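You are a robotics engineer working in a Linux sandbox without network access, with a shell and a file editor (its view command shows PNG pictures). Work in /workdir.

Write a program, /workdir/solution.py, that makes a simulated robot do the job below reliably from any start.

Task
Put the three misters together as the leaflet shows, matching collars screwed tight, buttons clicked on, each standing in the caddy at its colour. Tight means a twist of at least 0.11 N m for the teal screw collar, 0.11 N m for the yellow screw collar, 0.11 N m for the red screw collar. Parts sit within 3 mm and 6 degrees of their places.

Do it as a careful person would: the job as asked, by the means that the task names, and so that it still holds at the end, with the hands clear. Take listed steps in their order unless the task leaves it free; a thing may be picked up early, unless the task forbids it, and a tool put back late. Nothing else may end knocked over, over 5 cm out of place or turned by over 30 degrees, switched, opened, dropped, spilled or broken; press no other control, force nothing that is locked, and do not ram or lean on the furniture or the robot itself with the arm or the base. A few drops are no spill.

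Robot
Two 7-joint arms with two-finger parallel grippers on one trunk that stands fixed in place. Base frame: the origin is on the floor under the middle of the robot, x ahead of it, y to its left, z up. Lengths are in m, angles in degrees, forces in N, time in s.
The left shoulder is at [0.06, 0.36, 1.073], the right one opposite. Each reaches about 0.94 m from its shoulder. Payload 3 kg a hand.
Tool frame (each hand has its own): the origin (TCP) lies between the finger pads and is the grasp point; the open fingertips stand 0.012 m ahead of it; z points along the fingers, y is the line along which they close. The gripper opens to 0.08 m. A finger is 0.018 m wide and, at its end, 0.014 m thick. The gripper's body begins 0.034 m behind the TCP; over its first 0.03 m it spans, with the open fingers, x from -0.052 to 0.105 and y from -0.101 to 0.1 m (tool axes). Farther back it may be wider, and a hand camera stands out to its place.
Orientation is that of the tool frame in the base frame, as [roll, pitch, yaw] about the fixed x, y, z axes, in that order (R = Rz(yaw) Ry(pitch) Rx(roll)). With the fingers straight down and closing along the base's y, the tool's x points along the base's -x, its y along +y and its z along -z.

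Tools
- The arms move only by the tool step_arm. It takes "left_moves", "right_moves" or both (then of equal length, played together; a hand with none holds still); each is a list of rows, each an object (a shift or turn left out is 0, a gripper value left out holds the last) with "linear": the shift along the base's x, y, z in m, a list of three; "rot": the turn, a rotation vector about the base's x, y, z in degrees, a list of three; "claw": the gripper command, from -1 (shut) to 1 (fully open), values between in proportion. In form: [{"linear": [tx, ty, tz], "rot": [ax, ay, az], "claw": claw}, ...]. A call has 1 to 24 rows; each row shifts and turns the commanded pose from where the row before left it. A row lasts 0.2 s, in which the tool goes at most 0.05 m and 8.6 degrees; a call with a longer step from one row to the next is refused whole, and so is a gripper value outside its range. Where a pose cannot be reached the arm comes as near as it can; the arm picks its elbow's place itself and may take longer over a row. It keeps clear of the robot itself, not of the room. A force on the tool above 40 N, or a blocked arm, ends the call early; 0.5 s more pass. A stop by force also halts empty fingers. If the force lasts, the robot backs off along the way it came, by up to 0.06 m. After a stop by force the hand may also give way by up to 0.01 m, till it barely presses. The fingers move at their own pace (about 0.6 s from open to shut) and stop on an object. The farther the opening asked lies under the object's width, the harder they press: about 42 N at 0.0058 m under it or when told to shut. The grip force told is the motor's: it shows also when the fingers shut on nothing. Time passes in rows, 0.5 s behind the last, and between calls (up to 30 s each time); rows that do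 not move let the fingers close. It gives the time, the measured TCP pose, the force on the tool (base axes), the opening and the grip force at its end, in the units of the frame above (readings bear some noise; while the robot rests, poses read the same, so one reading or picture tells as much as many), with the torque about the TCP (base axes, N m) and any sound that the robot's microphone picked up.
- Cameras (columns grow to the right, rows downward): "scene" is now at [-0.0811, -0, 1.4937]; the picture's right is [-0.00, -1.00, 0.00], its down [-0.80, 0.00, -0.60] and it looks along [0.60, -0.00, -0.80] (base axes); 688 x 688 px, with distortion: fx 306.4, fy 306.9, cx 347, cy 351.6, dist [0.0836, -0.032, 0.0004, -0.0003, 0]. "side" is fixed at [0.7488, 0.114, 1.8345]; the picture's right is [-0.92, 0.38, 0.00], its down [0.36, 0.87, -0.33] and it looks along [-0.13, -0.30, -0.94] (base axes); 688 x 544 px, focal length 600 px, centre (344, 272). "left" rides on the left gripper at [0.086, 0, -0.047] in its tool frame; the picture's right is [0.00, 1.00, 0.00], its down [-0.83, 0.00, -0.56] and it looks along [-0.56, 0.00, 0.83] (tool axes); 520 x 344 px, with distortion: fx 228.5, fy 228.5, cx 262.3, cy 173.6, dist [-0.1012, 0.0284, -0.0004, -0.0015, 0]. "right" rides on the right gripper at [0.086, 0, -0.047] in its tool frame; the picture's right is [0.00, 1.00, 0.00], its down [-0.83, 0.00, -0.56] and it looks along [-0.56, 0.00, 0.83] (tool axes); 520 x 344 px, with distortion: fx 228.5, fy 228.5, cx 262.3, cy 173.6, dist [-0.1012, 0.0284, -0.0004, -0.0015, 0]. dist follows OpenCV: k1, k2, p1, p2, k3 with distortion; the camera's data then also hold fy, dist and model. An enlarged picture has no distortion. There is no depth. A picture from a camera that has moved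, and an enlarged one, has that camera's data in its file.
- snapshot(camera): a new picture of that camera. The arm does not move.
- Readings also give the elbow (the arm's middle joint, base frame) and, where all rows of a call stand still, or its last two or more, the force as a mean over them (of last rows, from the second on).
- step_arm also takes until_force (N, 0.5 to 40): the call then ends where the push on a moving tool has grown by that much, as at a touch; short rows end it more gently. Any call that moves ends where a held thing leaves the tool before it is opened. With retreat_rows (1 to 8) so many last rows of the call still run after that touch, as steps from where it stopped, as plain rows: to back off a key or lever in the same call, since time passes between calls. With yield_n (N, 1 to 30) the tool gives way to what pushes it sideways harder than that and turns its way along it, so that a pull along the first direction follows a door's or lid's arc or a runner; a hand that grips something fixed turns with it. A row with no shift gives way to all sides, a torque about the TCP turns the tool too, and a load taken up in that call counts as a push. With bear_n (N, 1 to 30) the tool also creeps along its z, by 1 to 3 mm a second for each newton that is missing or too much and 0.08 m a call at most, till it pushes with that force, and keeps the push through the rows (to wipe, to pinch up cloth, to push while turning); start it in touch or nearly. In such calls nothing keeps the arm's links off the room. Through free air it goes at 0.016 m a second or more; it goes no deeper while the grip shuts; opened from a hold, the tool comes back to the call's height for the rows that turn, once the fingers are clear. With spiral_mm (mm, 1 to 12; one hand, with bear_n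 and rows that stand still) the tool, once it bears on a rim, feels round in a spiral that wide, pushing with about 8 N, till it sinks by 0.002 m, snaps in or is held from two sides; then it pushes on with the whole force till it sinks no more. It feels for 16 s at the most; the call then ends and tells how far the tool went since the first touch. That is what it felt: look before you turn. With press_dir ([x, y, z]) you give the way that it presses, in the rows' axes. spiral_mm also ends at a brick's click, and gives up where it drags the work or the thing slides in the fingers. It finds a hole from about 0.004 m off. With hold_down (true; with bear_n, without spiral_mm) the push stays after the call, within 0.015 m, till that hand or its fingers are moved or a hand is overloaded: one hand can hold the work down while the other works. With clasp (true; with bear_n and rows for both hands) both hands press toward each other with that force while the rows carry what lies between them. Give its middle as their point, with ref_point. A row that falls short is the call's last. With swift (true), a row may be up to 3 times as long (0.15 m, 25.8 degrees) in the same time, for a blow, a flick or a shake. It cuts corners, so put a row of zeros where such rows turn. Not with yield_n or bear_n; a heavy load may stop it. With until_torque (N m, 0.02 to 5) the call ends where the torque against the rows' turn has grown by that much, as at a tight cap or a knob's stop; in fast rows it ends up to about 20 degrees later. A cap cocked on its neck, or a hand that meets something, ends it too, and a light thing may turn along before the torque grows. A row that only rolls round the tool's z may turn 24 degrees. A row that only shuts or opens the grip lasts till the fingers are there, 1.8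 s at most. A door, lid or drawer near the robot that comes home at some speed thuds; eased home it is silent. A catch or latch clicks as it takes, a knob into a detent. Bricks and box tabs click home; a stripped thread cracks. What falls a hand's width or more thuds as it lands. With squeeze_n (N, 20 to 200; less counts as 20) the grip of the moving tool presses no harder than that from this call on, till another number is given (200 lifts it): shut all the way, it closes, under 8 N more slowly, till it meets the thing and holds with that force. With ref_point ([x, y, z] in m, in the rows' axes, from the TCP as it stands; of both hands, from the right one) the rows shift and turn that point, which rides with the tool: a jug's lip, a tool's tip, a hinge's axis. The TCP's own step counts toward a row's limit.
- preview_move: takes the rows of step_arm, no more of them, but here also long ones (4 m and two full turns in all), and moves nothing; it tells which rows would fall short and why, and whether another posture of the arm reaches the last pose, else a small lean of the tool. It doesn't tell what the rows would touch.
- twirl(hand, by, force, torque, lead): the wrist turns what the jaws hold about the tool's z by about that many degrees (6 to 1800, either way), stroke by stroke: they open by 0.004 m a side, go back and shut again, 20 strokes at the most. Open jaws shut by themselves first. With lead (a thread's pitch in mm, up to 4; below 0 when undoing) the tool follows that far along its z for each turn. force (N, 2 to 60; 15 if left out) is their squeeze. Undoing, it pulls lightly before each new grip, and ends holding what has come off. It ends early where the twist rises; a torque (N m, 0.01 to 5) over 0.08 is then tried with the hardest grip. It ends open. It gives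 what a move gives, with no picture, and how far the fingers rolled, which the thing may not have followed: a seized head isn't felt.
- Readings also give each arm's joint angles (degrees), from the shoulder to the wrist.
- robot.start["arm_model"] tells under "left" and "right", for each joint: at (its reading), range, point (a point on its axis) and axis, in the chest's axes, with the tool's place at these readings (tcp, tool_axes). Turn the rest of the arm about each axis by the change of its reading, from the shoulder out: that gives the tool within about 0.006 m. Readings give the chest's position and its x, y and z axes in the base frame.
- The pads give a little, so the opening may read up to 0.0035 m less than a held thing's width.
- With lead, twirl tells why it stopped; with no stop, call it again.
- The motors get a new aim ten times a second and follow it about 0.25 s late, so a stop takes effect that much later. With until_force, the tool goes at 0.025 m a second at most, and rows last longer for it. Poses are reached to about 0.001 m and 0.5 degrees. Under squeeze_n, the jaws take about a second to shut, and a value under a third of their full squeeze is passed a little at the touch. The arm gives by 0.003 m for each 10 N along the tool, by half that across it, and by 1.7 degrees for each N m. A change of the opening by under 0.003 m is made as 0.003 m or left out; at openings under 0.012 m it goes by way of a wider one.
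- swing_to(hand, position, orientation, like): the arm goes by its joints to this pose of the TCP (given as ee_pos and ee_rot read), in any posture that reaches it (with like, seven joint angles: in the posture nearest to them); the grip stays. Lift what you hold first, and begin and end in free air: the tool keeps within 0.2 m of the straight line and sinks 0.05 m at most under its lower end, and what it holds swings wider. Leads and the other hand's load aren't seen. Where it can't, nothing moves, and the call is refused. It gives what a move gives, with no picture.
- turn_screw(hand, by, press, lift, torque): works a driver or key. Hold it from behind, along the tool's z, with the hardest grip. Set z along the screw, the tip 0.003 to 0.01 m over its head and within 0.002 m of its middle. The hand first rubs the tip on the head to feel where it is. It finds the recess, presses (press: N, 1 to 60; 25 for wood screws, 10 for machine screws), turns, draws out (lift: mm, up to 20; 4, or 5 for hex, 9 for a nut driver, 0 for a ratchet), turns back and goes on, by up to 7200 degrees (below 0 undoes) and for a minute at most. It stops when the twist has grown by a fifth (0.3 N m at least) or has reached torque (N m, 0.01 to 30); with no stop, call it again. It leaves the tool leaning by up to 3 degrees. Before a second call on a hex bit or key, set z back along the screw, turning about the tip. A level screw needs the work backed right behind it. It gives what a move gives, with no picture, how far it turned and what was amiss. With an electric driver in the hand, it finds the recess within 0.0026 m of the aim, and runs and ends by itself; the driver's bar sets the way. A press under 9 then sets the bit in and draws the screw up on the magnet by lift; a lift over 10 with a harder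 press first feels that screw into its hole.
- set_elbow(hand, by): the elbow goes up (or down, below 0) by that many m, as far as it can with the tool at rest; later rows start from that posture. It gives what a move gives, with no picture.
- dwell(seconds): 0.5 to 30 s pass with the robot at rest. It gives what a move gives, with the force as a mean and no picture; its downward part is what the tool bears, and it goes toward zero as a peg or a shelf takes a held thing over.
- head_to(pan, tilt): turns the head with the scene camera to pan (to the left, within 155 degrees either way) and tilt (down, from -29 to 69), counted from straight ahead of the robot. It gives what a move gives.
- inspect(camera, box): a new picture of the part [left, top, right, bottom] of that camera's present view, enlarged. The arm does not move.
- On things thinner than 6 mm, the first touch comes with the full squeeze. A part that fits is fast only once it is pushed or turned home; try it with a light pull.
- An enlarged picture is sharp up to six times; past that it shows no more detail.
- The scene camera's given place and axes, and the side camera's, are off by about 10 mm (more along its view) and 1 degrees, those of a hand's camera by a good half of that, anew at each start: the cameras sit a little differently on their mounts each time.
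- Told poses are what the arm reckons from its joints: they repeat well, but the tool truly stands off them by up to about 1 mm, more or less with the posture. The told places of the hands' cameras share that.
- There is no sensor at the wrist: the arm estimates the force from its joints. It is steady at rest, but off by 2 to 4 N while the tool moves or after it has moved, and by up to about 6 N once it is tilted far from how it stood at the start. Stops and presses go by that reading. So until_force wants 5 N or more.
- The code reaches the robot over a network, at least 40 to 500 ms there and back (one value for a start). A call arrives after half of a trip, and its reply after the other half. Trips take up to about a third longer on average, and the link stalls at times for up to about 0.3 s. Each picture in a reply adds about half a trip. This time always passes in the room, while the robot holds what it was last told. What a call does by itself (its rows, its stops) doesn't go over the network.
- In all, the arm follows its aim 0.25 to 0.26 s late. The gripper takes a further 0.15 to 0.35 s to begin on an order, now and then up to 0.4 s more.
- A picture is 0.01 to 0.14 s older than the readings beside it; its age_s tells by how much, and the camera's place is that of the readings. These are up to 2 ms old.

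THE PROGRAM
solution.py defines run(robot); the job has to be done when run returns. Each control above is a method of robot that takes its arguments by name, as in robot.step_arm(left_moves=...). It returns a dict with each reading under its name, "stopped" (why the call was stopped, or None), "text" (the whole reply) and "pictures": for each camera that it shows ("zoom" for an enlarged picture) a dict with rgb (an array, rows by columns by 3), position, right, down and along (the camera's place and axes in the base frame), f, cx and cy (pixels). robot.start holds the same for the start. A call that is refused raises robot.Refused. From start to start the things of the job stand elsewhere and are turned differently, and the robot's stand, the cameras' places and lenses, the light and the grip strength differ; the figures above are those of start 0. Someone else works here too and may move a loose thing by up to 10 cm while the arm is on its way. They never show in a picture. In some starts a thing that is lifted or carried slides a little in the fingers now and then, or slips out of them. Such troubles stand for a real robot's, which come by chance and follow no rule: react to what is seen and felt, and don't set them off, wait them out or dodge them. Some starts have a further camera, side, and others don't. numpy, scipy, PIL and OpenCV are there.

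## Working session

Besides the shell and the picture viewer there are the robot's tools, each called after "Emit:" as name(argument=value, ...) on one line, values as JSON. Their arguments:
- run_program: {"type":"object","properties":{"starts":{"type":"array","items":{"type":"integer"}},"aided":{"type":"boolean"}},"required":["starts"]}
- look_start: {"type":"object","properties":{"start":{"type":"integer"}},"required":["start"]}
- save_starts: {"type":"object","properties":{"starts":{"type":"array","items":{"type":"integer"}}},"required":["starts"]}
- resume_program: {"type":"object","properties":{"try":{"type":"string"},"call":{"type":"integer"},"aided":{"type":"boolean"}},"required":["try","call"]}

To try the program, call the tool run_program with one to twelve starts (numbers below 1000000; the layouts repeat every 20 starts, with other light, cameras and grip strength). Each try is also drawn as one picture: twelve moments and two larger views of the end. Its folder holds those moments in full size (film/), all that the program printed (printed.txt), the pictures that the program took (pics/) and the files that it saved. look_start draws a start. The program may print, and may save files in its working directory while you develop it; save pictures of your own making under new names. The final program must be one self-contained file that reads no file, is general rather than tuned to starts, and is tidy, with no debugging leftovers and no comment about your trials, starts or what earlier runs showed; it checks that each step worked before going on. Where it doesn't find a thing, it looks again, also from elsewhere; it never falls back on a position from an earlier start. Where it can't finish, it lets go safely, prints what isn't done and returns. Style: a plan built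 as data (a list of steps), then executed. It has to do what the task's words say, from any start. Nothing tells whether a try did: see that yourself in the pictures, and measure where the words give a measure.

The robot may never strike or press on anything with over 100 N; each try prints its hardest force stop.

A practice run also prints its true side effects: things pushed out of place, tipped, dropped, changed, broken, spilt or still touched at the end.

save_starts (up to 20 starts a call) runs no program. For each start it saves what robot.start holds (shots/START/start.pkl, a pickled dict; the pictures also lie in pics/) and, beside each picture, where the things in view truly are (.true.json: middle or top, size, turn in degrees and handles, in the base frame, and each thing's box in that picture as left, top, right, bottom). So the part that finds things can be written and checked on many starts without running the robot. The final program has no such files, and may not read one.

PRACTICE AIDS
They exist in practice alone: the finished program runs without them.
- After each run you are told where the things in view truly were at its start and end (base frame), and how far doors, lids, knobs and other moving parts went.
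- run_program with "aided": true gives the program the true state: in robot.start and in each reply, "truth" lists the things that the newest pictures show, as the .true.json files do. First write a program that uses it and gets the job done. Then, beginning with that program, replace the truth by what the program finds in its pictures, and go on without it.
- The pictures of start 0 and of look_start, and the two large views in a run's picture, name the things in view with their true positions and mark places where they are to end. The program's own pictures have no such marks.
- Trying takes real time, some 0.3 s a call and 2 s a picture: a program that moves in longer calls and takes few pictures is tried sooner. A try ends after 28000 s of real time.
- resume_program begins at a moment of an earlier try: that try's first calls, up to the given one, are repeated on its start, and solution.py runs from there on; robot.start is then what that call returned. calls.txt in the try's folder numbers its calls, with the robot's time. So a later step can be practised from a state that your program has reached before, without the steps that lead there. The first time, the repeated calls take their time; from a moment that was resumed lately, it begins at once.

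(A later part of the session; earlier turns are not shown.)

Emit:
run_program(starts=[1031,1036,1037,1038,1039,1040,1041,1042,1043,1044,1045,1046], aided=false)

```text
start 1031: the program ran to its end; ended at 1123 s after 840 calls; force stops 0; side effects: none; picture: runs/043_start1031/film.png
truly, at the start (base frame, m): wooden caddy middle [0.657, 0.098, 0.816], turned -54.0 degrees; teal mister bottle middle [0.73, -0.065, 0.849], turned 179.0 degrees; spray pump middle [0.481, 0.141, 0.867], turned -47.0 degrees; yellow mister bottle middle [0.533, 0.088, 0.849], turned 125.0 degrees; spray pump middle [0.514, 0.172, 0.867], turned -47.0 degrees; red mister bottle middle [0.648, -0.13, 0.849], turned -133.0 degrees; spray pump middle [0.547, 0.203, 0.867], turned -47.0 degrees; teal screw collar middle [0.774, -0.015, 0.808], turned 79.0 degrees; spray button middle [0.64, -0.061, 0.807], turned 98.0 degrees; yellow screw collar middle [0.748, -0.147, 0.808], turned 34.0 degrees; spray button middle [0.619, 0.021, 0.807], turned -89.0 degrees; red screw collar middle [0.827, -0.12, 0.808], turned -27.0 degrees; spray button middle [0.555, -0.025, 0.807], turned -131.0 degrees; pail's wire loop middle [0.68, 0.387, 0.898], turned to -0.0 degrees (shut 0.0, open 85.0); drying stand middle [0.514, 0.172, 0.85], turned 43.0 degrees; wide wash brush middle [0.708, 0.502, 0.901], turned -55.0 degrees
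truly, at the end (base frame, m): wooden caddy middle [0.657, 0.098, 0.816], turned -54.0 degrees; teal mister bottle middle [0.625, 0.155, 0.857], turned 103.0 degrees; spray pump middle [0.625, 0.155, 0.874], turned -123.0 degrees; yellow mister bottle middle [0.664, 0.102, 0.857], turned 45.0 degrees; spray pump middle [0.663, 0.102, 0.874], turned -117.0 degrees; red mister bottle middle [0.703, 0.05, 0.857], turned 133.0 degrees; spray pump middle [0.702, 0.051, 0.874], turned -169.0 degrees; teal screw collar middle [0.625, 0.155, 0.903], turned 44.0 degrees; spray button middle [0.663, 0.102, 0.931], turned 109.0 degrees; yellow screw collar middle [0.664, 0.102, 0.903], turned -171.0 degrees; spray button middle [0.702, 0.051, 0.931], turned -71.0 degrees; red screw collar middle [0.703, 0.05, 0.903], turned 3.0 degrees; spray button middle [0.625, 0.155, 0.931], turned -122.0 degrees
truly, parts that move: pail's wire loop turns from 0 (shut) to 85 (open) degrees: -0 at the start, -0 to -0 on the way, -0 at the end
All three misters are put together and stand in the caddy.

start 1036: the program ran to its end; ended at 1295 s after 947 calls; force stops 0; side effects: none; picture: runs/043_start1036/film.png
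truly, at the start (base frame, m): wooden caddy middle [0.531, -0.078, 0.816], turned -44.0 degrees; teal mister bottle middle [0.483, -0.213, 0.849], turned 63.0 degrees; spray pump middle [0.383, -0.013, 0.867], turned -43.0 degrees; yellow mister bottle middle [0.655, -0.162, 0.849], turned -98.0 degrees; spray pump middle [0.413, 0.02, 0.867], turned -43.0 degrees; red mister bottle middle [0.521, -0.266, 0.849], turned 144.0 degrees; spray pump middle [0.444, 0.053, 0.867], turned -43.0 degrees; teal screw collar middle [0.727, -0.211, 0.808], turned -30.0 degrees; spray button middle [0.366, -0.128, 0.807], turned -145.0 degrees; yellow screw collar middle [0.62, -0.267, 0.808], turned -76.0 degrees; spray button middle [0.49, -0.145, 0.807], turned 143.0 degrees; red screw collar middle [0.708, -0.301, 0.808], turned -42.0 degrees; spray button middle [0.59, -0.223, 0.807], turned -8.0 degrees; pail's wire loop middle [0.574, 0.21, 0.898], turned to -0.0 degrees (shut 0.0, open 85.0); drying stand middle [0.413, 0.02, 0.85], turned 47.0 degrees; wide wash brush middle [0.602, 0.325, 0.901], turned -55.0 degrees
truly, at the end (base frame, m): wooden caddy middle [0.531, -0.078, 0.816], turned -44.0 degrees; teal mister bottle middle [0.49, -0.028, 0.857], turned -11.0 degrees; spray pump middle [0.49, -0.028, 0.874], turned -144.0 degrees; yellow mister bottle middle [0.537, -0.073, 0.857], turned -170.0 degrees; spray pump middle [0.536, -0.072, 0.874], turned -125.0 degrees; red mister bottle middle [0.584, -0.118, 0.857], turned 73.0 degrees; spray pump middle [0.584, -0.117, 0.874], turned -125.0 degrees; teal screw collar middle [0.49, -0.028, 0.903], turned 136.0 degrees; spray button middle [0.536, -0.072, 0.931], turned 169.0 degrees; yellow screw collar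 middle [0.537, -0.073, 0.903], turned 16.0 degrees; spray button middle [0.584, -0.117, 0.931], turned 151.0 degrees; red screw collar middle [0.584, -0.118, 0.903], turned 133.0 degrees; spray button middle [0.49, -0.028, 0.931], turned 15.0 degrees
truly, parts that move: pail's wire loop turns from 0 (shut) to 85 (open) degrees: -0 at the start, -0 to -0 on the way, -0 at the end
put a pump into the teal bottle: the right arm was stopped: stopped in row 7 (right hand): the held thing left the tool; the commanded pose is now the measured one
start the yellow collar on its thread: the yellow mister's collar is not where it was seen
All three misters are put together and stand in the caddy.

start 1037: the program ran to its end; ended at 1440 s after 967 calls; force stops 0; side effects: none; picture: runs/043_start1037/film.png
truly, at the start (base frame, m): wooden caddy middle [0.615, -0.007, 0.816], turned -34.0 degrees; teal mister bottle middle [0.53, -0.119, 0.849], turned -55.0 degrees; spray pump middle [0.451, 0.046, 0.867], turned -45.0 degrees; yellow mister bottle middle [0.763, -0.117, 0.849], turned 4.0 degrees; spray pump middle [0.483, 0.078, 0.867], turned -45.0 degrees; red mister bottle middle [0.675, -0.32, 0.849], turned -86.0 degrees; spray pump middle [0.515, 0.11, 0.867], turned -45.0 degrees; teal screw collar middle [0.808, -0.182, 0.808], turned -39.0 degrees; spray button middle [0.496, -0.023, 0.807], turned -30.0 degrees; yellow screw collar middle [0.77, -0.229, 0.808], turned 134.0 degrees; spray button middle [0.586, -0.172, 0.807], turned 88.0 degrees; red screw collar middle [0.678, -0.194, 0.808], turned -86.0 degrees; spray button middle [0.607, -0.132, 0.807], turned 16.0 degrees; pail's wire loop middle [0.645, 0.281, 0.898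], turned to -0.0 degrees (shut 0.0, open 85.0); wide wash brush middle [0.672, 0.396, 0.901], turned -55.0 degrees; black flat brush middle [0.691, 0.41, 0.902], turned -48.0 degrees
truly, at the end (base frame, m): wooden caddy middle [0.616, -0.006, 0.816], turned -35.0 degrees; teal mister bottle middle [0.566, 0.037, 0.857], turned -129.0 degrees; spray pump middle [0.566, 0.037, 0.874], turned -140.0 degrees; yellow mister bottle middle [0.62, 0.0, 0.857], turned -66.0 degrees; spray pump middle [0.62, 0.0, 0.874], turned -144.0 degrees; red mister bottle middle [0.675, -0.037, 0.857], turned -152.0 degrees; spray pump middle [0.674, -0.037, 0.874], turned -146.0 degrees; teal screw collar middle [0.566, 0.037, 0.903], turned 142.0 degrees; spray button middle [0.674, -0.037, 0.931], turned -34.0 degrees; yellow screw collar middle [0.62, 0.0, 0.903], turned -34.0 degrees; spray button middle [0.566, 0.037, 0.931], turned 107.0 degrees; red screw collar middle [0.675, -0.037, 0.903], turned -22.0 degrees; spray button middle [0.62, 0.0, 0.931], turned 26.0 degrees
truly, parts that move: pail's wire loop turns from 0 (shut) to 85 (open) degrees: -0 at the start, -0 to -0 on the way, -0 at the end
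click a button onto the red mister: the right arm was stopped: stopped in row 5 (right hand): the held thing left the tool; the commanded pose is now the measured one
All three misters are put together and stand in the caddy.

start 1038: the program ran to its end; ended at 1509 s after 892 calls; force stops 0; side effects: none; picture: runs/043_start1038/film.png
truly, at the start (base frame, m): wooden caddy middle [0.55, 0.02, 0.816], turned -44.0 degrees; teal mister bottle middle [0.604, -0.249, 0.849], turned -129.0 degrees; spray pump middle [0.421, 0.103, 0.867], turned -45.0 degrees; yellow mister bottle middle [0.731, -0.072, 0.849], turned 58.0 degrees; spray pump middle [0.453, 0.134, 0.867], turned -45.0 degrees; red mister bottle middle [0.66, 0.025, 0.849], turned -35.0 degrees; spray pump middle [0.484, 0.166, 0.867], turned -45.0 degrees; teal screw collar middle [0.786, -0.109, 0.808], turned 0.0 degrees; spray button middle [0.396, -0.046, 0.807], turned 126.0 degrees; yellow screw collar middle [0.705, -0.143, 0.808], turned 134.0 degrees; spray button middle [0.68, -0.039, 0.807], turned -169.0 degrees; red screw collar middle [0.679, -0.2, 0.808], turned 61.0 degrees; spray button middle [0.447, -0.084, 0.807], turned 31.0 degrees; pail's wire loop middle [0.61, 0.316, 0.898], turned to -0.0 degrees (shut 0.0, open 85.0); drying stand middle [0.453, 0.134, 0.85], turned 45.0 degrees; wide wash brush middle [0.637, 0.431, 0.901], turned -55.0 degrees
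truly, at the end (base frame, m): wooden caddy middle [0.55, 0.019, 0.816], turned -44.0 degrees; teal mister bottle middle [0.509, 0.069, 0.857], turned 180.0 degrees; spray pump middle [0.509, 0.069, 0.874], turned -136.0 degrees; yellow mister bottle middle [0.556, 0.026, 0.857], turned -10.0 degrees; spray pump middle [0.555, 0.026, 0.874], turned -141.0 degrees; red mister bottle middle [0.602, -0.02, 0.857], turned -114.0 degrees; spray pump middle [0.603, -0.02, 0.874], turned -139.0 degrees; teal screw collar middle [0.509, 0.069, 0.903], turned -152.0 degrees; spray button middle [0.555, 0.026, 0.931], turned 107.0 degrees; yellow screw collar middle [0.556, 0.026, 0.903], turned -61.0 degrees; spray button middle [0.603, -0.02, 0.931], turned 146.0 degrees; red screw collar middle [0.602, -0.02, 0.903], turned -151.0 degrees; spray button middle [0.509, 0.069, 0.931], turned 39.0 degrees
truly, parts that move: pail's wire loop turns from 0 (shut) to 85 (open) degrees: -0 at the start, -0 to -0 on the way, -0 at the end
click a button onto the yellow mister: the yellow mister's button is not where it was seen
All three misters are put together and stand in the caddy.

start 1039: the program ran to its end; ended at 1362 s after 944 calls; force stops 0; side effects: none; picture: runs/043_start1039/film.png
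truly, at the start (base frame, m): wooden caddy middle [0.62, 0.081, 0.816], turned -56.0 degrees; teal mister bottle middle [0.713, -0.086, 0.849], turned 120.0 degrees; spray pump middle [0.457, 0.136, 0.867], turned -44.0 degrees; yellow mister bottle middle [0.766, -0.032, 0.849], turned -10.0 degrees; spray pump middle [0.488, 0.168, 0.867], turned -44.0 degrees; red mister bottle middle [0.637, -0.112, 0.849], turned -60.0 degrees; spray pump middle [0.519, 0.201, 0.867], turned -44.0 degrees; teal screw collar middle [0.813, -0.104, 0.808], turned -163.0 degrees; spray button middle [0.45, 0.034, 0.807], turned -153.0 degrees; yellow screw collar middle [0.676, -0.187, 0.808], turned 15.0 degrees; spray button middle [0.582, 0.001, 0.807], turned 80.0 degrees; red screw collar middle [0.751, -0.166, 0.808], turned -120.0 degrees; spray button middle [0.56, -0.077, 0.807], turned -57.0 degrees; pail's wire loop middle [0.645, 0.352, 0.898], turned to -0.0 degrees (shut 0.0, open 85.0); drying stand middle [0.488, 0.168, 0.85], turned 46.0 degrees; wide wash brush middle [0.672, 0.467, 0.901], turned -55.0 degrees
truly, at the end (base frame, m): wooden caddy middle [0.62, 0.081, 0.816], turned -56.0 degrees; teal mister bottle middle [0.591, 0.14, 0.857], turned 26.0 degrees; spray pump middle [0.592, 0.14, 0.874], turned -137.0 degrees; yellow mister bottle middle [0.627, 0.085, 0.857], turned -81.0 degrees; spray pump middle [0.627, 0.085, 0.874], turned -129.0 degrees; red mister bottle middle [0.664, 0.032, 0.857], turned -136.0 degrees; spray pump middle [0.664, 0.032, 0.874], turned -147.0 degrees; teal screw collar middle [0.591, 0.14, 0.903], turned 42.0 degrees; spray button middle [0.664, 0.032, 0.931], turned 154.0 degrees; yellow screw collar middle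 [0.627, 0.085, 0.903], turned 129.0 degrees; spray button middle [0.627, 0.085, 0.931], turned 102.0 degrees; red screw collar middle [0.664, 0.032, 0.903], turned 61.0 degrees; spray button middle [0.592, 0.14, 0.931], turned -43.0 degrees
truly, parts that move: pail's wire loop turns from 0 (shut) to 85 (open) degrees: -0 at the start, -0 to -0 on the way, -0 at the end
start the teal collar on its thread: the right arm was stopped: stopped in row 7 (right hand): the held thing left the tool; the commanded pose is now the measured one
All three misters are put together and stand in the caddy.

start 1040: the program ran to its end; ended at 1257 s after 793 calls; force stops 0; side effects: none; picture: runs/043_start1040/film.png
truly, at the start (base frame, m): wooden caddy middle [0.599, 0.058, 0.816], turned -54.0 degrees; teal mister bottle middle [0.613, -0.099, 0.849], turned 159.0 degrees; spray pump middle [0.456, 0.138, 0.867], turned -45.0 degrees; yellow mister bottle middle [0.708, -0.079, 0.849], turned 116.0 degrees; spray pump middle [0.488, 0.17, 0.867], turned -45.0 degrees; red mister bottle middle [0.639, -0.196, 0.849], turned 98.0 degrees; spray pump middle [0.52, 0.202, 0.867], turned -45.0 degrees; teal screw collar middle [0.762, -0.031, 0.808], turned -20.0 degrees; spray button middle [0.521, -0.072, 0.807], turned -177.0 degrees; yellow screw collar middle [0.728, -0.299, 0.808], turned -101.0 degrees; spray button middle [0.444, 0.037, 0.807], turned 100.0 degrees; red screw collar middle [0.81, -0.081, 0.808], turned -57.0 degrees; spray button middle [0.582, -0.047, 0.807], turned -78.0 degrees; pail's wire loop middle [0.645, 0.352, 0.898], turned to -0.0 degrees (shut 0.0, open 85.0); drying stand middle [0.488, 0.17, 0.85],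 turned 45.0 degrees; wide wash brush middle [0.672, 0.467, 0.901], turned -55.0 degrees
truly, at the end (base frame, m): wooden caddy middle [0.599, 0.058, 0.816], turned -54.0 degrees; teal mister bottle middle [0.566, 0.115, 0.857], turned 96.0 degrees; spray pump middle [0.566, 0.116, 0.874], turned -127.0 degrees; yellow mister bottle middle [0.605, 0.062, 0.857], turned 105.0 degrees; spray pump middle [0.605, 0.062, 0.874], turned -129.0 degrees; red mister bottle middle [0.644, 0.009, 0.857], turned 25.0 degrees; spray pump middle [0.644, 0.009, 0.874], turned -144.0 degrees; teal screw collar middle [0.566, 0.115, 0.903], turned -18.0 degrees; spray button middle [0.566, 0.116, 0.931], turned -167.0 degrees; yellow screw collar middle [0.605, 0.062, 0.903], turned -15.0 degrees; spray button middle [0.605, 0.062, 0.931], turned 62.0 degrees; red screw collar middle [0.644, 0.009, 0.903], turned 123.0 degrees; spray button middle [0.644, 0.009, 0.931], turned -77.0 degrees
truly, parts that move: pail's wire loop turns from 0 (shut) to 85 (open) degrees: -0 at the start, -0 to -0 on the way, -0 at the end
All three misters are put together and stand in the caddy.

start 1041: the program ran to its end; ended at 1277 s after 933 calls; force stops 0; side effects: none; picture: runs/043_start1041/film.png
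truly, at the start (base frame, m): wooden caddy middle [0.61, 0.115, 0.816], turned -45.0 degrees; teal mister bottle middle [0.657, -0.151, 0.849], turned 169.0 degrees; spray pump middle [0.456, 0.209, 0.867], turned -45.0 degrees; yellow mister bottle middle [0.757, 0.024, 0.849], turned -70.0 degrees; spray pump middle [0.488, 0.24, 0.867], turned -45.0 degrees; red mister bottle middle [0.609, -0.037, 0.849], turned -164.0 degrees; spray pump middle [0.52, 0.272, 0.867], turned -45.0 degrees; teal screw collar middle [0.803, -0.013, 0.808], turned 33.0 degrees; spray button middle [0.508, 0.114, 0.807], turned 77.0 degrees; yellow screw collar middle [0.716, -0.112, 0.808], turned 87.0 degrees; spray button middle [0.589, 0.036, 0.807], turned 109.0 degrees; red screw collar middle [0.682, -0.013, 0.808], turned 157.0 degrees; spray button middle [0.498, -0.027, 0.807], turned -91.0 degrees; pail's wire loop middle [0.645, 0.422, 0.898], turned to -0.0 degrees (shut 0.0, open 85.0); drying stand middle [0.488, 0.24, 0.85], turned 45.0 degrees; wide wash brush middle [0.672, 0.538, 0.901], turned -55.0 degrees
truly, at the end (base frame, m): wooden caddy middle [0.61, 0.114, 0.816], turned -45.0 degrees; teal mister bottle middle [0.571, 0.166, 0.857], turned 107.0 degrees; spray pump middle [0.571, 0.167, 0.874], turned -139.0 degrees; yellow mister bottle middle [0.616, 0.12, 0.857], turned -170.0 degrees; spray pump middle [0.616, 0.12, 0.874], turned -162.0 degrees; red mister bottle middle [0.662, 0.075, 0.857], turned 131.0 degrees; spray pump middle [0.662, 0.075, 0.874], turned -138.0 degrees; teal screw collar middle [0.571, 0.166, 0.903], turned 69.0 degrees; spray button middle [0.662, 0.075, 0.931], turned -60.0 degrees; yellow screw collar middle [0.616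, 0.12, 0.903], turned 97.0 degrees; spray button middle [0.616, 0.12, 0.931], turned -23.0 degrees; red screw collar middle [0.662, 0.075, 0.903], turned -174.0 degrees; spray button middle [0.571, 0.167, 0.931], turned -71.0 degrees; pail's wire loop middle [0.645, 0.422, 0.898], turned to -0.0 degrees (shut 0.0, open 85.0)
truly, parts that move: pail's wire loop turns from 0 (shut) to 85 (open) degrees: -0 at the start, -0 to -0 on the way, -0 at the end
twist the yellow collar tight: the left arm was stopped: stopped in row 1 (left hand): the held thing left the tool; the commanded pose is now the measured one
All three misters are put together and stand in the caddy.

start 1042: the program ran to its end; ended at 1180 s after 873 calls; force stops 0; side effects: none; picture: runs/043_start1042/film.png
truly, at the start (base frame, m): wooden caddy middle [0.612, -0.029, 0.816], turned -39.0 degrees; teal mister bottle middle [0.68, -0.184, 0.849], turned -49.0 degrees; spray pump middle [0.45, 0.035, 0.867], turned -41.0 degrees; yellow mister bottle middle [0.76, -0.088, 0.849], turned -61.0 degrees; spray pump middle [0.479, 0.069, 0.867], turned -41.0 degrees; red mister bottle middle [0.491, -0.093, 0.849], turned -147.0 degrees; spray pump middle [0.509, 0.103, 0.867], turned -41.0 degrees; teal screw collar middle [0.794, -0.157, 0.808], turned -122.0 degrees; spray button middle [0.41, -0.054, 0.807], turned 20.0 degrees; yellow screw collar middle [0.707, -0.242, 0.808], turned -104.0 degrees; spray button middle [0.581, -0.137, 0.807], turned -22.0 degrees; red screw collar middle [0.756, -0.209, 0.808], turned -34.0 degrees; spray button middle [0.459, -0.041, 0.807], turned -19.0 degrees; pail's wire loop middle [0.645, 0.281, 0.898], turned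 to -0.0 degrees (shut 0.0, open 85.0); drying stand middle [0.479, 0.069, 0.85], turned 49.0 degrees; wide wash brush middle [0.672, 0.396, 0.901], turned -55.0 degrees
truly, at the end (base frame, m): wooden caddy middle [0.612, -0.029, 0.816], turned -39.0 degrees; teal mister bottle middle [0.568, 0.018, 0.857], turned -144.0 degrees; spray pump middle [0.568, 0.017, 0.874], turned -135.0 degrees; yellow mister bottle middle [0.618, -0.024, 0.857], turned -137.0 degrees; spray pump middle [0.618, -0.023, 0.874], turned -146.0 degrees; red mister bottle middle [0.668, -0.064, 0.857], turned 128.0 degrees; spray pump middle [0.668, -0.064, 0.874], turned -136.0 degrees; teal screw collar middle [0.568, 0.018, 0.903], turned -51.0 degrees; spray button middle [0.618, -0.023, 0.931], turned 3.0 degrees; yellow screw collar middle [0.618, -0.024, 0.903], turned 37.0 degrees; spray button middle [0.568, 0.017, 0.931], turned -9.0 degrees; red screw collar middle [0.668, -0.064, 0.903], turned 146.0 degrees; spray button middle [0.668, -0.064, 0.931], turned -1.0 degrees
truly, parts that move: pail's wire loop turns from 0 (shut) to 85 (open) degrees: -0 at the start, -0 to -0 on the way, -0 at the end
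put a pump into the red bottle: the red mister's pump is not where it was seen
All three misters are put together and stand in the caddy.

start 1043: the program ran to its end; ended at 1545 s after 1094 calls; force stops 0; side effects: none; picture: runs/043_start1043/film.png
truly, at the start (base frame, m): wooden caddy middle [0.577, -0.032, 0.816], turned -51.0 degrees; teal mister bottle middle [0.637, -0.192, 0.849], turned 129.0 degrees; spray pump middle [0.421, 0.032, 0.867], turned -45.0 degrees; yellow mister bottle middle [0.558, -0.173, 0.849], turned -20.0 degrees; spray pump middle [0.453, 0.064, 0.867], turned -45.0 degrees; red mister bottle middle [0.577, -0.259, 0.849], turned -168.0 degrees; spray pump middle [0.484, 0.095, 0.867], turned -45.0 degrees; teal screw collar middle [0.715, -0.15, 0.808], turned -141.0 degrees; spray button middle [0.523, -0.093, 0.807], turned -7.0 degrees; yellow screw collar middle [0.685, -0.267, 0.808], turned 152.0 degrees; spray button middle [0.457, -0.023, 0.807], turned -28.0 degrees; red screw collar middle [0.75, -0.211, 0.808], turned -92.0 degrees; spray button middle [0.438, -0.134, 0.807], turned 125.0 degrees; pail's wire loop middle [0.61, 0.246, 0.898], turned to -0.0 degrees (shut 0.0, open 85.0); drying stand middle [0.453, 0.064, 0.85], turned 45.0 degrees; wide wash brush middle [0.637, 0.361, 0.901], turned -55.0 degrees
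truly, at the end (base frame, m): wooden caddy middle [0.577, -0.032, 0.816], turned -51.0 degrees; teal mister bottle middle [0.543, 0.023, 0.857], turned 80.0 degrees; spray pump middle [0.543, 0.024, 0.874], turned -123.0 degrees; yellow mister bottle middle [0.582, -0.027, 0.857], turned 62.0 degrees; spray pump middle [0.582, -0.027, 0.874], turned -134.0 degrees; red mister bottle middle [0.625, -0.078, 0.857], turned 121.0 degrees; spray pump middle [0.625, -0.078, 0.874], turned -158.0 degrees; teal screw collar middle [0.543, 0.023, 0.903], turned -82.0 degrees; spray button middle [0.625, -0.078, 0.931], turned -89.0 degrees; yellow screw collar middle [0.582, -0.027, 0.903], turned -146.0 degrees; spray button middle [0.582, -0.027, 0.931], turned 175.0 degrees; red screw collar middle [0.625, -0.078, 0.903], turned 63.0 degrees; spray button middle [0.543, 0.024, 0.931], turned 133.0 degrees
truly, parts that move: pail's wire loop turns from 0 (shut) to 85 (open) degrees: -0 at the start, -0 to -0 on the way, -0 at the end
stand the yellow bottle in the caddy: the right arm was stopped: stopped in row 5 (right hand): the held thing left the tool; the commanded pose is now the measured one
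start the yellow collar on its thread: the yellow mister's collar is not where it was seen
All three misters are put together and stand in the caddy.

start 1044: the program ran to its end; ended at 1100 s after 845 calls; force stops 0; side effects: none; picture: runs/043_start1044/film.png
truly, at the start (base frame, m): wooden caddy middle [0.654, 0.12, 0.816], turned -36.0 degrees; teal mister bottle middle [0.679, -0.059, 0.849], turned -48.0 degrees; spray pump middle [0.491, 0.173, 0.867], turned -45.0 degrees; yellow mister bottle middle [0.791, 0.009, 0.849], turned 164.0 degrees; spray pump middle [0.523, 0.205, 0.867], turned -45.0 degrees; red mister bottle middle [0.644, -0.12, 0.849], turned 159.0 degrees; spray pump middle [0.555, 0.237, 0.867], turned -45.0 degrees; teal screw collar middle [0.719, -0.129, 0.808], turned -120.0 degrees; spray button middle [0.439, 0.09, 0.807], turned 131.0 degrees; yellow screw collar middle [0.689, -0.197, 0.808], turned 64.0 degrees; spray button middle [0.564, 0.055, 0.807], turned -106.0 degrees; red screw collar middle [0.885, -0.063, 0.808], turned -32.0 degrees; spray button middle [0.582, -0.016, 0.807], turned -162.0 degrees; drying stand middle [0.523, 0.205, 0.85], turned 45.0 degrees; pail's wire loop middle [0.68, 0.387, 0.898], turned to -0.0 degrees (shut 0.0, open 85.0); wide wash brush middle [0.708, 0.502, 0.901], turned -55.0 degrees
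truly, at the end (base frame, m): wooden caddy middle [0.653, 0.121, 0.816], turned -36.0 degrees; teal mister bottle middle [0.606, 0.167, 0.857], turned -114.0 degrees; spray pump middle [0.606, 0.167, 0.874], turned -113.0 degrees; yellow mister bottle middle [0.658, 0.127, 0.857], turned 53.0 degrees; spray pump middle [0.658, 0.127, 0.874], turned -137.0 degrees; red mister bottle middle [0.71, 0.09, 0.857], turned 91.0 degrees; spray pump middle [0.71, 0.09, 0.874], turned -139.0 degrees; teal screw collar middle [0.606, 0.167, 0.903], turned -84.0 degrees; spray button middle [0.71, 0.09, 0.931], turned 24.0 degrees; yellow screw collar middle [0.658, 0.127, 0.903], turned 153.0 degrees; spray button middle [0.658, 0.127, 0.931], turned -87.0 degrees; red screw collar middle [0.71, 0.09, 0.903], turned 54.0 degrees; spray button middle [0.606, 0.167, 0.931], turned -146.0 degrees
truly, parts that move: pail's wire loop turns from 0 (shut) to 85 (open) degrees: -0 at the start, -0 to -0 on the way, -0 at the end
All three misters are put together and stand in the caddy.

start 1045: the program ran to its end; ended at 1133 s after 823 calls; force stops 0; side effects: none; picture: runs/043_start1045/film.png
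truly, at the start (base frame, m): wooden caddy middle [0.644, 0.025, 0.816], turned -50.0 degrees; teal mister bottle middle [0.724, -0.111, 0.849], turned -87.0 degrees; spray pump middle [0.513, 0.109, 0.867], turned -44.0 degrees; yellow mister bottle middle [0.525, -0.009, 0.849], turned 112.0 degrees; spray pump middle [0.544, 0.142, 0.867], turned -44.0 degrees; red mister bottle middle [0.59, -0.068, 0.849], turned -3.0 degrees; spray pump middle [0.575, 0.174, 0.867], turned -44.0 degrees; teal screw collar middle [0.781, -0.072, 0.808], turned -10.0 degrees; spray button middle [0.456, 0.041, 0.807], turned 77.0 degrees; yellow screw collar middle [0.689, -0.243, 0.808], turned -27.0 degrees; spray button middle [0.566, -0.137, 0.807], turned -37.0 degrees; red screw collar middle [0.784, -0.143, 0.808], turned -57.0 degrees; spray button middle [0.635, -0.115, 0.807], turned 28.0 degrees; drying stand middle [0.544, 0.142, 0.85], turned 46.0 degrees; pail's wire loop middle [0.68, 0.316, 0.898], turned to -0.0 degrees (shut 0.0, open 85.0); wide wash brush middle [0.708, 0.431, 0.901], turned -55.0 degrees
truly, at the end (base frame, m): wooden caddy middle [0.644, 0.025, 0.816], turned -50.0 degrees; teal mister bottle middle [0.608, 0.08, 0.857], turned -85.0 degrees; spray pump middle [0.608, 0.08, 0.874], turned -138.0 degrees; yellow mister bottle middle [0.651, 0.03, 0.857], turned 28.0 degrees; spray pump middle [0.651, 0.029, 0.874], turned -143.0 degrees; red mister bottle middle [0.693, -0.02, 0.857], turned -90.0 degrees; spray pump middle [0.693, -0.019, 0.874], turned -148.0 degrees; teal screw collar middle [0.608, 0.08, 0.903], turned -22.0 degrees; spray button middle [0.693, -0.019, 0.931], turned 90.0 degrees; yellow screw collar middle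 [0.651, 0.03, 0.903], turned 84.0 degrees; spray button middle [0.608, 0.08, 0.931], turned -23.0 degrees; red screw collar middle [0.693, -0.02, 0.903], turned 57.0 degrees; spray button middle [0.651, 0.029, 0.931], turned 39.0 degrees
truly, parts that move: pail's wire loop turns from 0 (shut) to 85 (open) degrees: -0 at the start, -0 to -0 on the way, -0 at the end
All three misters are put together and stand in the caddy.

start 1046: the program ran to its end; ended at 1045 s after 779 calls; force stops 0; side effects: none; picture: runs/043_start1046/film.png
truly, at the start (base frame, m): wooden caddy middle [0.589, 0.037, 0.816], turned -39.0 degrees; teal mister bottle middle [0.675, -0.081, 0.849], turned -63.0 degrees; spray pump middle [0.427, 0.103, 0.867], turned -50.0 degrees; yellow mister bottle middle [0.519, -0.083, 0.849], turned -147.0 degrees; spray pump middle [0.462, 0.132, 0.867], turned -50.0 degrees; red mister bottle middle [0.62, -0.146, 0.849], turned 133.0 degrees; spray pump middle [0.496, 0.161, 0.867], turned -50.0 degrees; teal screw collar middle [0.791, -0.126, 0.808], turned 117.0 degrees; spray button middle [0.395, -0.032, 0.807], turned -18.0 degrees; yellow screw collar middle [0.613, -0.225, 0.808], turned -95.0 degrees; spray button middle [0.574, -0.113, 0.807], turned -33.0 degrees; red screw collar middle [0.704, -0.22, 0.808], turned -93.0 degrees; spray button middle [0.709, -0.122, 0.807], turned -151.0 degrees; pail's wire loop middle [0.61, 0.316, 0.898], turned to -0.0 degrees (shut 0.0, open 85.0); drying stand middle [0.462, 0.132, 0.85], turned 40.0 degrees; wide wash brush middle [0.637, 0.431, 0.901], turned -55.0 degrees
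truly, at the end (base frame, m): wooden caddy middle [0.589, 0.037, 0.816], turned -39.0 degrees; teal mister bottle middle [0.544, 0.083, 0.857], turned -132.0 degrees; spray pump middle [0.544, 0.083, 0.874], turned -122.0 degrees; yellow mister bottle middle [0.595, 0.043, 0.857], turned 147.0 degrees; spray pump middle [0.596, 0.043, 0.874], turned -126.0 degrees; red mister bottle middle [0.645, 0.002, 0.857], turned 68.0 degrees; spray pump middle [0.645, 0.002, 0.874], turned -123.0 degrees; teal screw collar middle [0.544, 0.083, 0.903], turned -47.0 degrees; spray button middle [0.596, 0.043, 0.931], turned -26.0 degrees; yellow screw collar middle [0.595, 0.043, 0.903], turned 7.0 degrees; spray button middle [0.544, 0.083, 0.931], turned -16.0 degrees; red screw collar middle [0.645, 0.002, 0.903], turned 91.0 degrees; spray button middle [0.645, 0.002, 0.931], turned -60.0 degrees
truly, parts that move: pail's wire loop turns from 0 (shut) to 85 (open) degrees: -0 at the start, -0 to -0 on the way, -0 at the end
All three misters are put together and stand in the caddy.
```

View /workdir/runs/043_start1041/film.png

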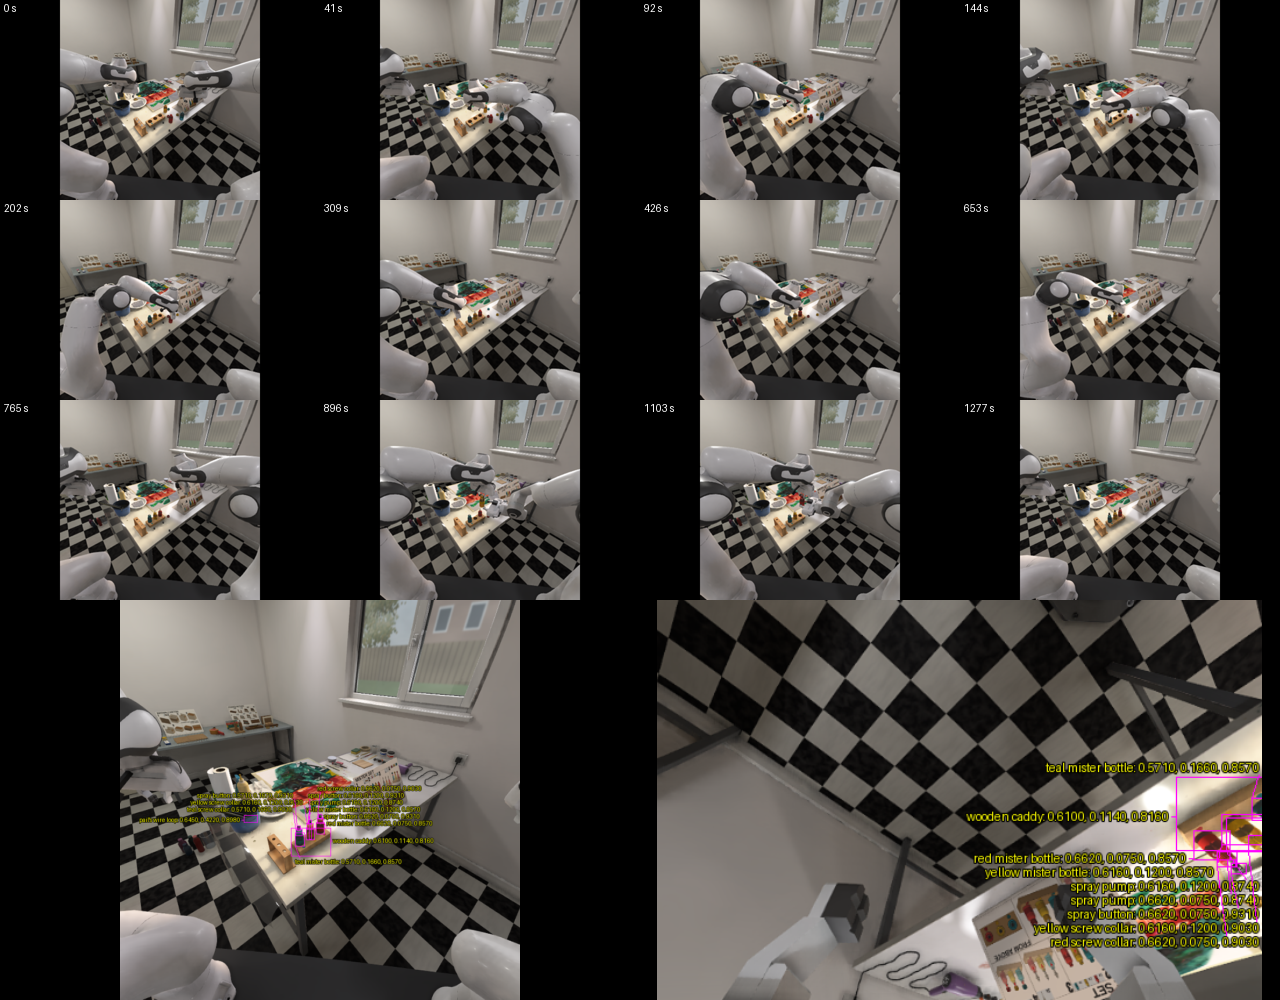

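```bash
cd /workdir; cmp solution.py runs/043_start1046/solution.py && echo "same as tested"; grep -c "DEV HOOKS\|pickle\|truth" solution.py; grep -n "^import\|^from" solution.py; cat runs/043_*/printed.txt | cut -c1-150 | sort | uniq -c
```

```text
same as tested
0
8:import copy
9:import itertools
10:from contextlib import contextmanager, suppress
11:from dataclasses import dataclass, field, replace
13:import cv2
14:import numpy as np
15:from scipy import ndimage
16:from scipy.optimize import least_squares
17:from scipy.spatial.transform import Rotation
     12 All three misters are put together and stand in the caddy.
      1 click a button onto the red mister: the right arm was stopped: stopped in row 5 (right hand): the held thing left the tool; the commanded pose is now 
      1 click a button onto the yellow mister: the yellow mister's button is not where it was seen
      1 put a pump into the red bottle: the red mister's pump is not where it was seen
      1 put a pump into the teal bottle: the right arm was stopped: stopped in row 7 (right hand): the held thing left the tool; the commanded pose is now the
      1 stand the yellow bottle in the caddy: the right arm was stopped: stopped in row 5 (right hand): the held thing left the tool; the commanded pose is no
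      1 start the teal collar on its thread: the right arm was stopped: stopped in row 7 (right hand): the held thing left the tool; the commanded pose is now
      2 start the yellow collar on its thread: the yellow mister's collar is not where it was seen
      1 twist the yellow collar tight: the left arm was stopped: stopped in row 1 (left hand): the held thing left the tool; the commanded pose is now the mea
```

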